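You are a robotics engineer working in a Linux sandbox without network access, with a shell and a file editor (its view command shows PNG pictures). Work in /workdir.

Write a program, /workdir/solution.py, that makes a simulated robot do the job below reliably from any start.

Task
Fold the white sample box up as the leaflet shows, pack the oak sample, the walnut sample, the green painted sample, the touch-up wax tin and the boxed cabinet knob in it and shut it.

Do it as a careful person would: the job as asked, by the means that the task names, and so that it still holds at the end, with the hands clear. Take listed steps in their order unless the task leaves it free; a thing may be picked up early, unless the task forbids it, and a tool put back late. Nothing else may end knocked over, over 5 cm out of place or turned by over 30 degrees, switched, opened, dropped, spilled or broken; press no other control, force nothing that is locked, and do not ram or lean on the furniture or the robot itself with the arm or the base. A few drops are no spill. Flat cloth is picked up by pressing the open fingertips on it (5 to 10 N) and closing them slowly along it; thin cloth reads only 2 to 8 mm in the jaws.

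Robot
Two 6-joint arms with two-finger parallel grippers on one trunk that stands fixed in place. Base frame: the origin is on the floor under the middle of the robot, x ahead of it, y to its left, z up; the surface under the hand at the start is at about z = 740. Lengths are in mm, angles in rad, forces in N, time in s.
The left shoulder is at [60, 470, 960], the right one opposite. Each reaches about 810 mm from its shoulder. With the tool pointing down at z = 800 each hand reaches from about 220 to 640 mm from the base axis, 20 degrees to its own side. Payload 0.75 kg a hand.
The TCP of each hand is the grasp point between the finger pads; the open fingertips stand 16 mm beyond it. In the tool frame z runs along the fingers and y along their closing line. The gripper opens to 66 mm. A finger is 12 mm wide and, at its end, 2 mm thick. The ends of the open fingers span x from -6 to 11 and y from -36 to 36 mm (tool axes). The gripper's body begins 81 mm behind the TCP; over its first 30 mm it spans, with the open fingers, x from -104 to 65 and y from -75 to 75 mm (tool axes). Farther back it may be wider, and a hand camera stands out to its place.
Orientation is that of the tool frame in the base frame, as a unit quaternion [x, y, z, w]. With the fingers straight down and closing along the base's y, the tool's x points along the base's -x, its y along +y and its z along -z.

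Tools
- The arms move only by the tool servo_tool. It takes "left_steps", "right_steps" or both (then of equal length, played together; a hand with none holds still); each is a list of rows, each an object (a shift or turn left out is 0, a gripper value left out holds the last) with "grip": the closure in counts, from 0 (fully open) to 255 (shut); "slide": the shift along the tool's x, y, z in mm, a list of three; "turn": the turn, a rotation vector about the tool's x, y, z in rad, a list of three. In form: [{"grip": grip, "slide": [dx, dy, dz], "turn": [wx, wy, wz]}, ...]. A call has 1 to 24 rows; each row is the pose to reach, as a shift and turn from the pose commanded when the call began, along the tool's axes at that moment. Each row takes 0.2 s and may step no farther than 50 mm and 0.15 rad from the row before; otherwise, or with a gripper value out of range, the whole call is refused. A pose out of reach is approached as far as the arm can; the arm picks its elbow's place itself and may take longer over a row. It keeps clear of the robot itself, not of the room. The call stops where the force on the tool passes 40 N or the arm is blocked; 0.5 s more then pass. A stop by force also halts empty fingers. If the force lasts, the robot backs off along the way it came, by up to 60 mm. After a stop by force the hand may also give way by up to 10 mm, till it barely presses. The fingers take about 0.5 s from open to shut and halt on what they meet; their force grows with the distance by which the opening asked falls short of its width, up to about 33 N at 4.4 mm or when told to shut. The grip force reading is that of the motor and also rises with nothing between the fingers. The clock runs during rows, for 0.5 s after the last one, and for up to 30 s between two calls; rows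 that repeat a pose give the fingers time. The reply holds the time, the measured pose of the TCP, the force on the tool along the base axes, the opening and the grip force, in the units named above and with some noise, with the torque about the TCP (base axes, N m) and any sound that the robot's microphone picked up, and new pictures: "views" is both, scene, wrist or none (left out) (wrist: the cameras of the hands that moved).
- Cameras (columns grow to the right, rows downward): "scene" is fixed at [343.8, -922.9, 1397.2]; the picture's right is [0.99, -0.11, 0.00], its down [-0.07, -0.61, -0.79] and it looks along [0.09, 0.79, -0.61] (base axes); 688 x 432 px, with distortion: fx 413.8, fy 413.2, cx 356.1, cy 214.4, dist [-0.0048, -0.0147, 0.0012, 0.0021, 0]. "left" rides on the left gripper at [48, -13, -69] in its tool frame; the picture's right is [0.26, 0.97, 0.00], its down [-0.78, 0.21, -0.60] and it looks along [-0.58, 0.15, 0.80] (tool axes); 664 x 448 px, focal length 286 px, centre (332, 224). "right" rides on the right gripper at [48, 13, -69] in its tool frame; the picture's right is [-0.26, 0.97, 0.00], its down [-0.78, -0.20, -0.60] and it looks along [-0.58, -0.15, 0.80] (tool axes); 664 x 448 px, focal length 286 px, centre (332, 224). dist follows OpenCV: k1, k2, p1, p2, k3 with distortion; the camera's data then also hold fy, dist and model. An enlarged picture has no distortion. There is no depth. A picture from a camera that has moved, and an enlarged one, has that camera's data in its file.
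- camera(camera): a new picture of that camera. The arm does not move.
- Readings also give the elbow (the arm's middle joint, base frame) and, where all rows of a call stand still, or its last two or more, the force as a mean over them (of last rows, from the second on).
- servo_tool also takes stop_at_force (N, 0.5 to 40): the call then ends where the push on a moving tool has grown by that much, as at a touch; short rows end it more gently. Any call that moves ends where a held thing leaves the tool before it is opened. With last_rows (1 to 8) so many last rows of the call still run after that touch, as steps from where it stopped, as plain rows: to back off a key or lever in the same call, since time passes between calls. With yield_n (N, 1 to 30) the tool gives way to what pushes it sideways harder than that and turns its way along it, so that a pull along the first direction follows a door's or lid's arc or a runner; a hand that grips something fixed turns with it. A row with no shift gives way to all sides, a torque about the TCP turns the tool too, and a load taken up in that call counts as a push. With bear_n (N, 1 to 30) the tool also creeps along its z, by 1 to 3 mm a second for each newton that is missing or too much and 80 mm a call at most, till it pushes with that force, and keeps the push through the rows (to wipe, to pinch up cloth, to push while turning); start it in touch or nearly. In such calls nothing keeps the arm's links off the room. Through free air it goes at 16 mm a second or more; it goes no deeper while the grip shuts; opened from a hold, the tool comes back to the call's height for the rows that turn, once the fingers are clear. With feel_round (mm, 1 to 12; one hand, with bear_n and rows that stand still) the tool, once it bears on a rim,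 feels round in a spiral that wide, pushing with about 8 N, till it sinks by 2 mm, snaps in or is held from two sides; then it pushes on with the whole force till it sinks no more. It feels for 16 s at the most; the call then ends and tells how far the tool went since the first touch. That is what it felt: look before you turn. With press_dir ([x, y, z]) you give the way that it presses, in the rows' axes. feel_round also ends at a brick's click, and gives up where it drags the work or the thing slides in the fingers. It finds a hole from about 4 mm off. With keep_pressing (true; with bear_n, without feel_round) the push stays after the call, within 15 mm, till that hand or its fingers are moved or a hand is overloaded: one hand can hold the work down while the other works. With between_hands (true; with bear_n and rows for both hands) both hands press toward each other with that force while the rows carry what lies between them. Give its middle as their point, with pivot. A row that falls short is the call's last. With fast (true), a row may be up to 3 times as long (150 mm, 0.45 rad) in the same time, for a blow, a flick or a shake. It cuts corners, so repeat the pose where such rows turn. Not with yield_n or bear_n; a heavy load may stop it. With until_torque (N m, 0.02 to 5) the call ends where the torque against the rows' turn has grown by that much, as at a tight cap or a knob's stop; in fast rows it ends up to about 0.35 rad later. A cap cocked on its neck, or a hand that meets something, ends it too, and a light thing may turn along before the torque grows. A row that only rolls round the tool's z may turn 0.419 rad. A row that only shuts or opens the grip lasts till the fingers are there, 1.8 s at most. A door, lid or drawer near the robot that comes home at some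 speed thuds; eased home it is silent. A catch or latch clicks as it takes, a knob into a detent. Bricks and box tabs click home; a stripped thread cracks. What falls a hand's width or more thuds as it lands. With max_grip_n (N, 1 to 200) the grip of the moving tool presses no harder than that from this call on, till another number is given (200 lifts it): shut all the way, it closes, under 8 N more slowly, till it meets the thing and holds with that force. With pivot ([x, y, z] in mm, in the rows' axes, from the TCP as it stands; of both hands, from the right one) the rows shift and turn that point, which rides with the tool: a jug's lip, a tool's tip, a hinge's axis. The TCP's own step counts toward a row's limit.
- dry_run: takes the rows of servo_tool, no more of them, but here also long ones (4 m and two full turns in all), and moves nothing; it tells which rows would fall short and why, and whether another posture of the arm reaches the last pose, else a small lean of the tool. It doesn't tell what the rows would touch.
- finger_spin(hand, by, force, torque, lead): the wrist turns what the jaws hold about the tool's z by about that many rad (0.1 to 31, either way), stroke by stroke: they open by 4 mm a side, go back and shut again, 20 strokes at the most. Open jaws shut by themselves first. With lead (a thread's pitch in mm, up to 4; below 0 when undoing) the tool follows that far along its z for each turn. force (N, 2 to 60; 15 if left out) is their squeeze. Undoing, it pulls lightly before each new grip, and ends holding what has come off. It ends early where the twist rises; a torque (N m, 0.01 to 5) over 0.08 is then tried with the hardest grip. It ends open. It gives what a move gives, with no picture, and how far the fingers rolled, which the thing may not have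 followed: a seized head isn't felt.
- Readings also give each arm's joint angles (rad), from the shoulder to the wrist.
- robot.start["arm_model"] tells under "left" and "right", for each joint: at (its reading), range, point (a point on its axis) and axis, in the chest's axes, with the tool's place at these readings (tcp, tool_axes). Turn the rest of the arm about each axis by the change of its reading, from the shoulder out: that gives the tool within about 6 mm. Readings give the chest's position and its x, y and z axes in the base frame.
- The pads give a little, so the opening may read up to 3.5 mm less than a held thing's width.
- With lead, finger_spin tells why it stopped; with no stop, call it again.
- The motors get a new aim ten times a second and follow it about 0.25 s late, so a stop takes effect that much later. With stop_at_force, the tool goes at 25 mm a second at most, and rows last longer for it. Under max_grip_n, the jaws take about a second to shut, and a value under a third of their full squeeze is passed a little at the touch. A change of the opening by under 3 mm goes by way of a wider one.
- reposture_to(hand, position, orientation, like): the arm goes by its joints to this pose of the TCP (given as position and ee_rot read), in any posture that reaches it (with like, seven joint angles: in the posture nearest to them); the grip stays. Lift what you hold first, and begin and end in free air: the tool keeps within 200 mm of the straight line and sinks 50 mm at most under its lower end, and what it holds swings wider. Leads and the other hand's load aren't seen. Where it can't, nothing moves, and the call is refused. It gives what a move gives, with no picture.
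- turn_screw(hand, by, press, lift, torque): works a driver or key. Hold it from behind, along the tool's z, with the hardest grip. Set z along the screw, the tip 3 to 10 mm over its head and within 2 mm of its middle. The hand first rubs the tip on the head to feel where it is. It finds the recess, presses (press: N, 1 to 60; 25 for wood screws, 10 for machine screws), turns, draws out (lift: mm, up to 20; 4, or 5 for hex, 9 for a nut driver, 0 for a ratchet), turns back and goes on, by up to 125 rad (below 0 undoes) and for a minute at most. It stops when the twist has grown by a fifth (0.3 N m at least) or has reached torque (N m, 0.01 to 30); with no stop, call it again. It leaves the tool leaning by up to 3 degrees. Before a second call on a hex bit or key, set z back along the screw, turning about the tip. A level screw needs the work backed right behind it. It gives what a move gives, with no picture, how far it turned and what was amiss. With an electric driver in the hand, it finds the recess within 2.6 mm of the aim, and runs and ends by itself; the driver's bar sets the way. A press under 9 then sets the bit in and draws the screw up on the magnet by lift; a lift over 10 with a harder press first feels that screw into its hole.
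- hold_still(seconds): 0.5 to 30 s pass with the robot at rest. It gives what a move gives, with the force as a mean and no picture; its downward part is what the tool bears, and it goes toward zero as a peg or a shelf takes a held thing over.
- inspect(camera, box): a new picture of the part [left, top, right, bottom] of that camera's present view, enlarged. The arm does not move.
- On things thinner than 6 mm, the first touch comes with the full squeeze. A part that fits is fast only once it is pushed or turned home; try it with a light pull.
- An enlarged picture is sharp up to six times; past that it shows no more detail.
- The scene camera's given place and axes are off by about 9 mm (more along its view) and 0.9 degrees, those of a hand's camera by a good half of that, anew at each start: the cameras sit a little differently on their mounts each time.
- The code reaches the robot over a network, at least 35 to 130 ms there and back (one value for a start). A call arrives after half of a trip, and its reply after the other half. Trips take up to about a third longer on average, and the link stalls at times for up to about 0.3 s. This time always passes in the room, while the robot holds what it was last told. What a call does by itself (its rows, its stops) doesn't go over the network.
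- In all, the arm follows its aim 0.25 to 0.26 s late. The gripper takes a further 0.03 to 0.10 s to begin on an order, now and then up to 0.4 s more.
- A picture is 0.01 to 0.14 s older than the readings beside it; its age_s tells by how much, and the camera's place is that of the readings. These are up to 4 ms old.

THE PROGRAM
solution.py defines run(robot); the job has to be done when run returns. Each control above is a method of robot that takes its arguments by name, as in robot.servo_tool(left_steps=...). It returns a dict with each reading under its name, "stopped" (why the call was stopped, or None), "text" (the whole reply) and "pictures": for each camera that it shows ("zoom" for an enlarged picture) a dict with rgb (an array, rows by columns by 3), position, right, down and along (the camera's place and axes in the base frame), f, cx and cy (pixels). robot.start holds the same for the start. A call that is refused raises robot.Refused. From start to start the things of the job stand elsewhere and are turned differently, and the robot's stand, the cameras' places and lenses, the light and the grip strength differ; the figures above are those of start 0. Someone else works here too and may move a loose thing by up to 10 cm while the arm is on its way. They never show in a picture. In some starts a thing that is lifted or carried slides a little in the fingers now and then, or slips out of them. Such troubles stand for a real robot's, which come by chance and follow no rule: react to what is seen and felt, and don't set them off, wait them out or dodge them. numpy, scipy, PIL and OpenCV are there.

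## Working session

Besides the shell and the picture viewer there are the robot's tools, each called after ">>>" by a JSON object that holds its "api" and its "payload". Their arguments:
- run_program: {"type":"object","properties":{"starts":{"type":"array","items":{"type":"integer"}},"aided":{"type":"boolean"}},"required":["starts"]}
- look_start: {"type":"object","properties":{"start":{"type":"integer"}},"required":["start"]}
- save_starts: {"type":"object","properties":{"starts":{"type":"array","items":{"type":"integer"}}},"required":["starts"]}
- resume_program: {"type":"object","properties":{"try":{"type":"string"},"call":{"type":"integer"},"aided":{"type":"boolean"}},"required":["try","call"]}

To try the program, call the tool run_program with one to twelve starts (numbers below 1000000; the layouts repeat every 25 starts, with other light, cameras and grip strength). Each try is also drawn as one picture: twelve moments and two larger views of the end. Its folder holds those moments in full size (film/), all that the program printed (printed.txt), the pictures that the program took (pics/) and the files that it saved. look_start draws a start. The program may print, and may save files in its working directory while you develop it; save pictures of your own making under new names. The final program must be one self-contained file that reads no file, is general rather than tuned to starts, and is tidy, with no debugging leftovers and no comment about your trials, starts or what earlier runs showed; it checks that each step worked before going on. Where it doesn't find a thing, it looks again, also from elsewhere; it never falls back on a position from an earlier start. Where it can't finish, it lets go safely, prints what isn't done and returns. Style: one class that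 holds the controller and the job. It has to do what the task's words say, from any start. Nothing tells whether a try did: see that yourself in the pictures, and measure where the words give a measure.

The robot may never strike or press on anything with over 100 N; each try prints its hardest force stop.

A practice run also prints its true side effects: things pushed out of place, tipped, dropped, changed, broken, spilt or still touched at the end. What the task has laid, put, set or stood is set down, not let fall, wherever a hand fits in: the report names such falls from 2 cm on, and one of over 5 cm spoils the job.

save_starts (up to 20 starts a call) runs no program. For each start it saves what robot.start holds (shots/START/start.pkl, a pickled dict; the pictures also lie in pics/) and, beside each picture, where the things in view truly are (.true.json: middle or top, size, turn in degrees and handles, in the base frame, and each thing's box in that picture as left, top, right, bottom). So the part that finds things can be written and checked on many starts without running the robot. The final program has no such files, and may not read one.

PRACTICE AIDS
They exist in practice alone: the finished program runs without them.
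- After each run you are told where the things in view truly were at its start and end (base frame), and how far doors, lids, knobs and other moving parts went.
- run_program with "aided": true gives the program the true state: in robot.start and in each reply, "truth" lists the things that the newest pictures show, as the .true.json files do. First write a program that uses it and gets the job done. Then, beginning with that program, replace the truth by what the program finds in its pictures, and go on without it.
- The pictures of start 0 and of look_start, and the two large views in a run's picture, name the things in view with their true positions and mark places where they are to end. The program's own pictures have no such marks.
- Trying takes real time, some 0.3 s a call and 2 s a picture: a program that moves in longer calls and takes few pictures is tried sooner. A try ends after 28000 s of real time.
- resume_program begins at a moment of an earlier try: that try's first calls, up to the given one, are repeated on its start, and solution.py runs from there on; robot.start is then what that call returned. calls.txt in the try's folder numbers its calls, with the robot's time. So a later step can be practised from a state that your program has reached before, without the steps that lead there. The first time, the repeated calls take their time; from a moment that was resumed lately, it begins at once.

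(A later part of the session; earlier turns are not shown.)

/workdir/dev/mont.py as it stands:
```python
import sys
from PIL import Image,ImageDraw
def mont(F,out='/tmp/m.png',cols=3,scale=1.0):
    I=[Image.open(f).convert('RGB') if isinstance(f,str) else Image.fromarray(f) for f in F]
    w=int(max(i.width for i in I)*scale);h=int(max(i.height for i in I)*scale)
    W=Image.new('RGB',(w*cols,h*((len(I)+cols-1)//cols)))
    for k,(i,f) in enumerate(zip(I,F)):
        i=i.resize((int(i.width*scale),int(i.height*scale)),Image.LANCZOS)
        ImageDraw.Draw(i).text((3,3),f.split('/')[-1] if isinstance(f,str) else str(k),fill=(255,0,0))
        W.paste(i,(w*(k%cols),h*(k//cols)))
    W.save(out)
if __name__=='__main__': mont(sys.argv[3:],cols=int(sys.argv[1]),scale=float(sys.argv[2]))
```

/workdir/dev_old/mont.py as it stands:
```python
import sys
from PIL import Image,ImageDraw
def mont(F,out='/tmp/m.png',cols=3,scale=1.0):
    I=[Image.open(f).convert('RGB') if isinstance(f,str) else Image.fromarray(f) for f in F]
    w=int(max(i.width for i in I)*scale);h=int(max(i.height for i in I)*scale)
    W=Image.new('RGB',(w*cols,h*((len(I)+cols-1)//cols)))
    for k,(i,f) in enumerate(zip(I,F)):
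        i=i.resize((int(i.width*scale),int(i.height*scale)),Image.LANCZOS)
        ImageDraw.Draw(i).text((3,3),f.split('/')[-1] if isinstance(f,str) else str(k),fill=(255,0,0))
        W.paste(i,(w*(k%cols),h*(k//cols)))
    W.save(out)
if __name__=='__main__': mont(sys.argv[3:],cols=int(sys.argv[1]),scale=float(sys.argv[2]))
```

```bash
cd /workdir; cat > /tmp/c.py <<'E'
import glob,cv2,numpy as np,os,json
rows=[];ends=[];packs=[]
for d in sorted(glob.glob('runs/108_*')):
    P={os.path.basename(f)[:-4] for f in glob.glob(d+'/pics/*.png')}
    L=sorted(p for p in P if '%03d%s'%(int(p[:3])-1,p[3:]) in P and '%03d%s'%(int(p[:3])-3,p[3:]) in P or '%03d%s'%(int(p[:3])-1,p[3:]) in P)
    ims=[cv2.putText(cv2.resize(cv2.imread(f'{d}/pics/{p}.png')[40:400,90:570],(160,120),interpolation=cv2.INTER_AREA),d[-2:]+':'+p[:3],(2,14),0,0.5,(0,0,255)) for p in L]
    print(d,len(L));rows.append(np.hstack(ims+[ims[0]*0]*(11-len(ims))))
    both=sorted(p[:3] for p in P if p.endswith('left') and p[:3]+'_right' in P)
    e=cv2.imread(sorted(glob.glob(d+'/film/*.png'))[-1]);h,w=e.shape[:2]
    ends.append(cv2.putText(cv2.resize(e[int(h*.2):int(h*.95),int(w*.15):int(w*.9)],(330,220),interpolation=cv2.INTER_AREA),d[-2:],(2,18),0,0.7,(0,0,255),2))
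    packs.append(cv2.resize(cv2.imread(f'{d}/pics/{both[-2]}_left.png')[:300,100:550],(330,220),interpolation=cv2.INTER_AREA))
cv2.imwrite('/tmp/lifts.png',np.vstack(rows))
cv2.imwrite('/tmp/ends.png',np.vstack([np.hstack(x) for x in (packs[:5],ends[:5],packs[5:],ends[5:])]))
E
python3 /tmp/c.py
```

```text
runs/108_start75 5
runs/108_start76 5
runs/108_start77 6
runs/108_start78 6
runs/108_start81 5
runs/108_start82 6
runs/108_start83 6
runs/108_start84 7
runs/108_start87 5
runs/108_start88 7
```

View /tmp/ends.png

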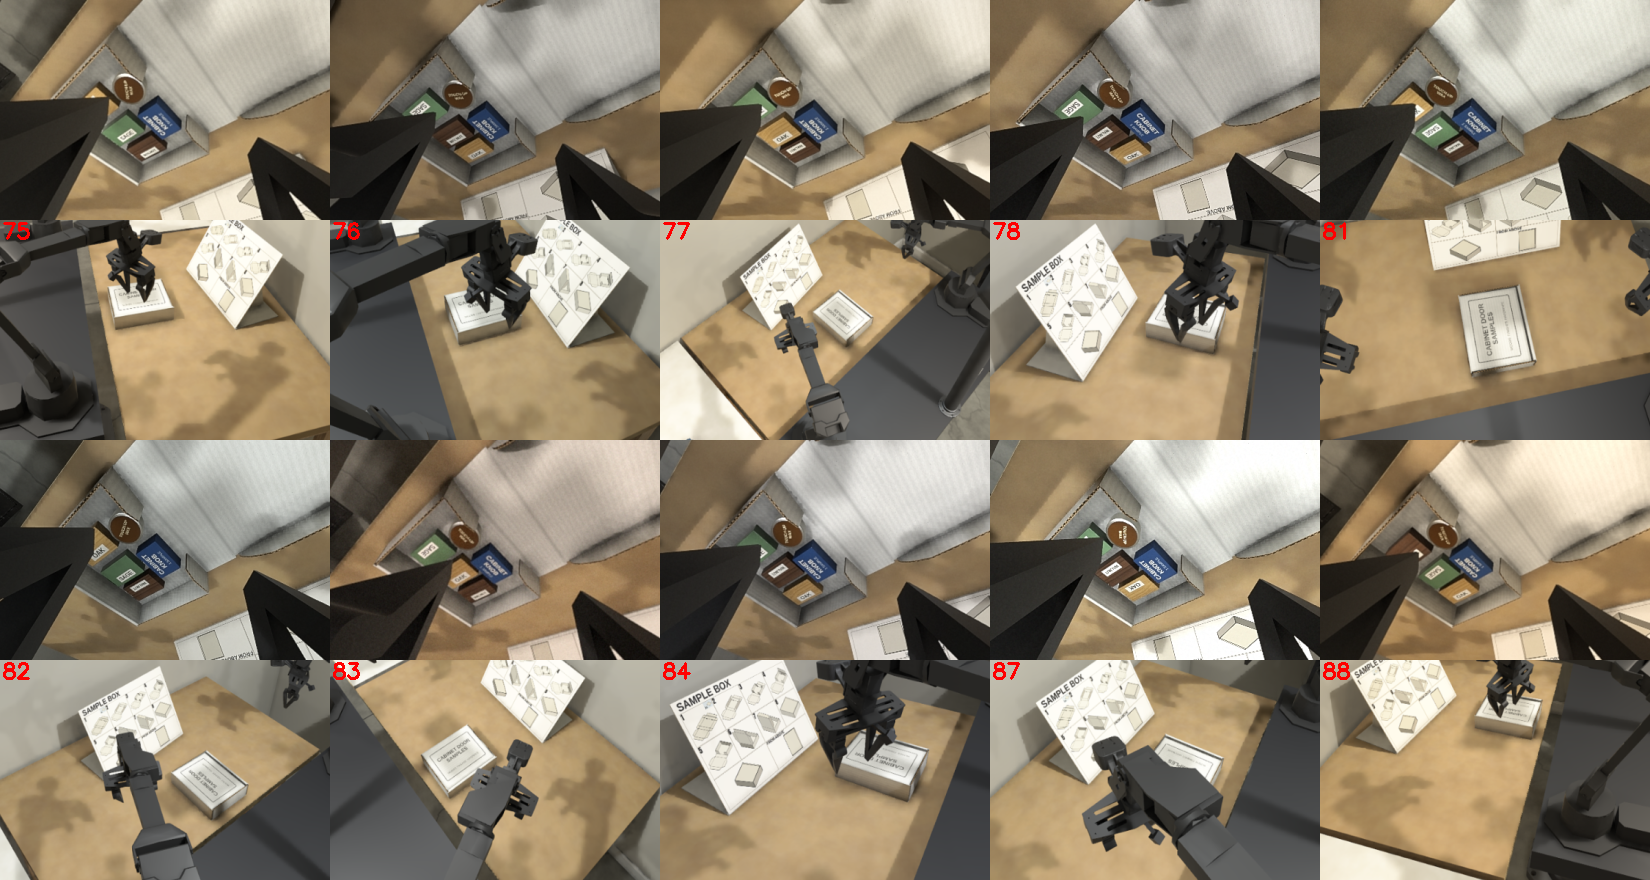

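View /tmp/lifts.png

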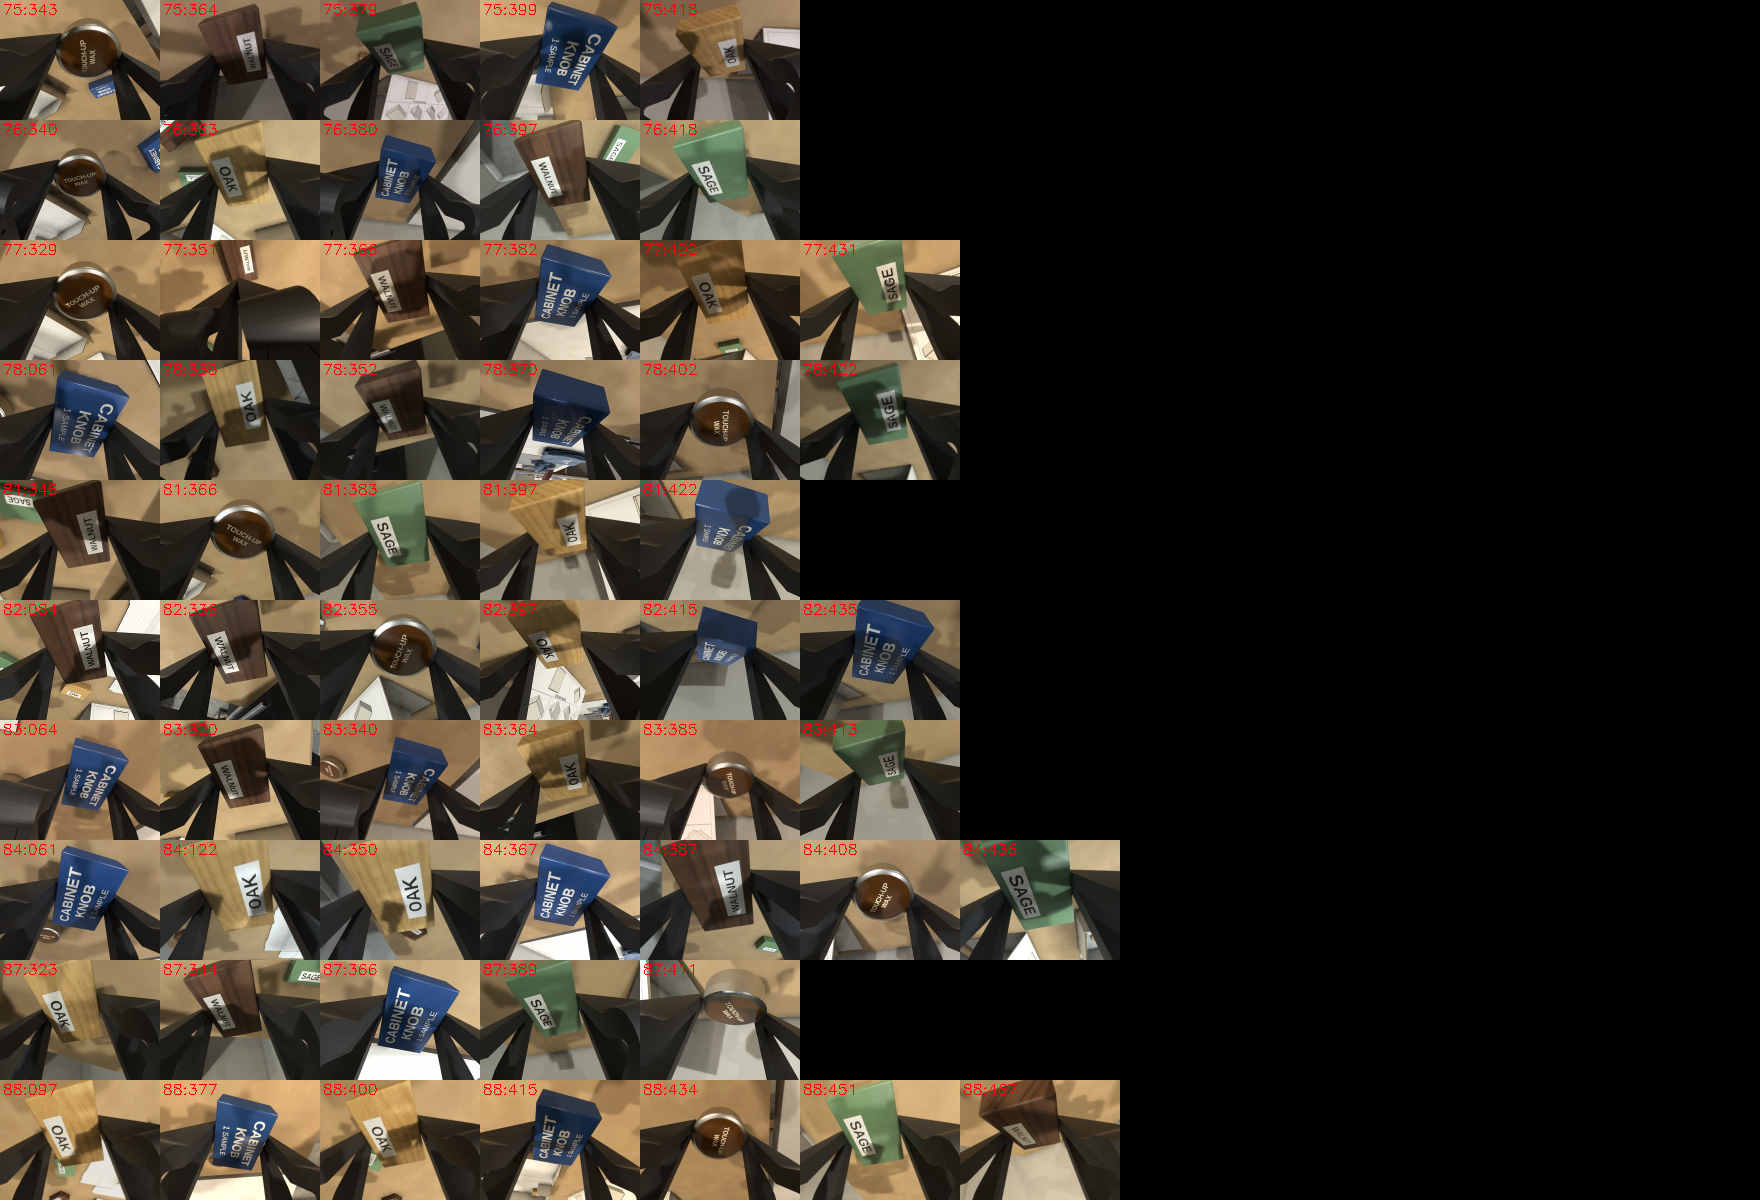

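```bash
cd /workdir/runs/108_start82/pics; A=$(ls *.png | awk -F_ '($1>360 && $1<392) || ($1>=412 && $1<=435)'); B=$(ls ../../108_start88/pics/*.png | awk -F/ '{split($NF,a,"_"); if (a[1]>=374 && a[1]<=392) print}'); echo $A $B; python3 /workdir/dev/mont.py 5 0.48 $A $B; cmp /workdir/solution.py /workdir/runs/108_start82/solution.py && echo same
```

```text
365_left.png 367_right.png 370_right.png 376_right.png 378_right.png 386_right.png 388_right.png 390_right.png 412_left.png 414_left.png 415_left.png 425_left.png 427_left.png 429_left.png 434_left.png 435_left.png ../../108_start88/pics/376_left.png ../../108_start88/pics/377_left.png ../../108_start88/pics/385_left.png ../../108_start88/pics/387_right.png ../../108_start88/pics/390_right.png
same
```

View /tmp/m.png

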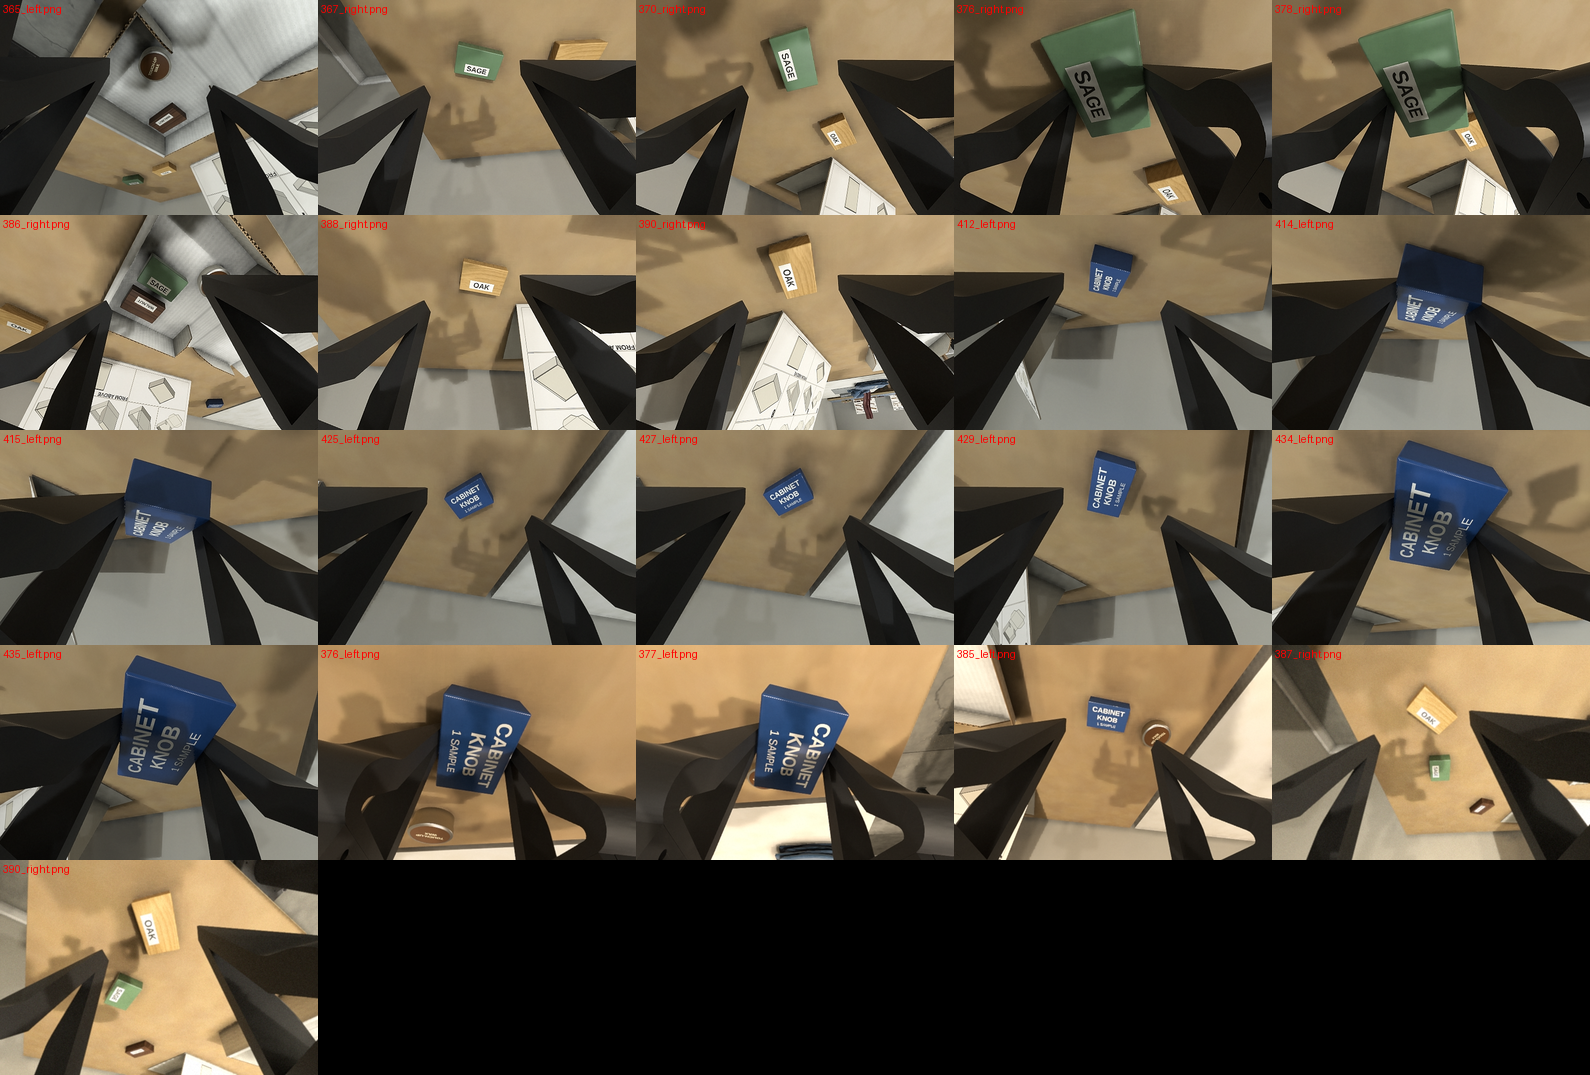

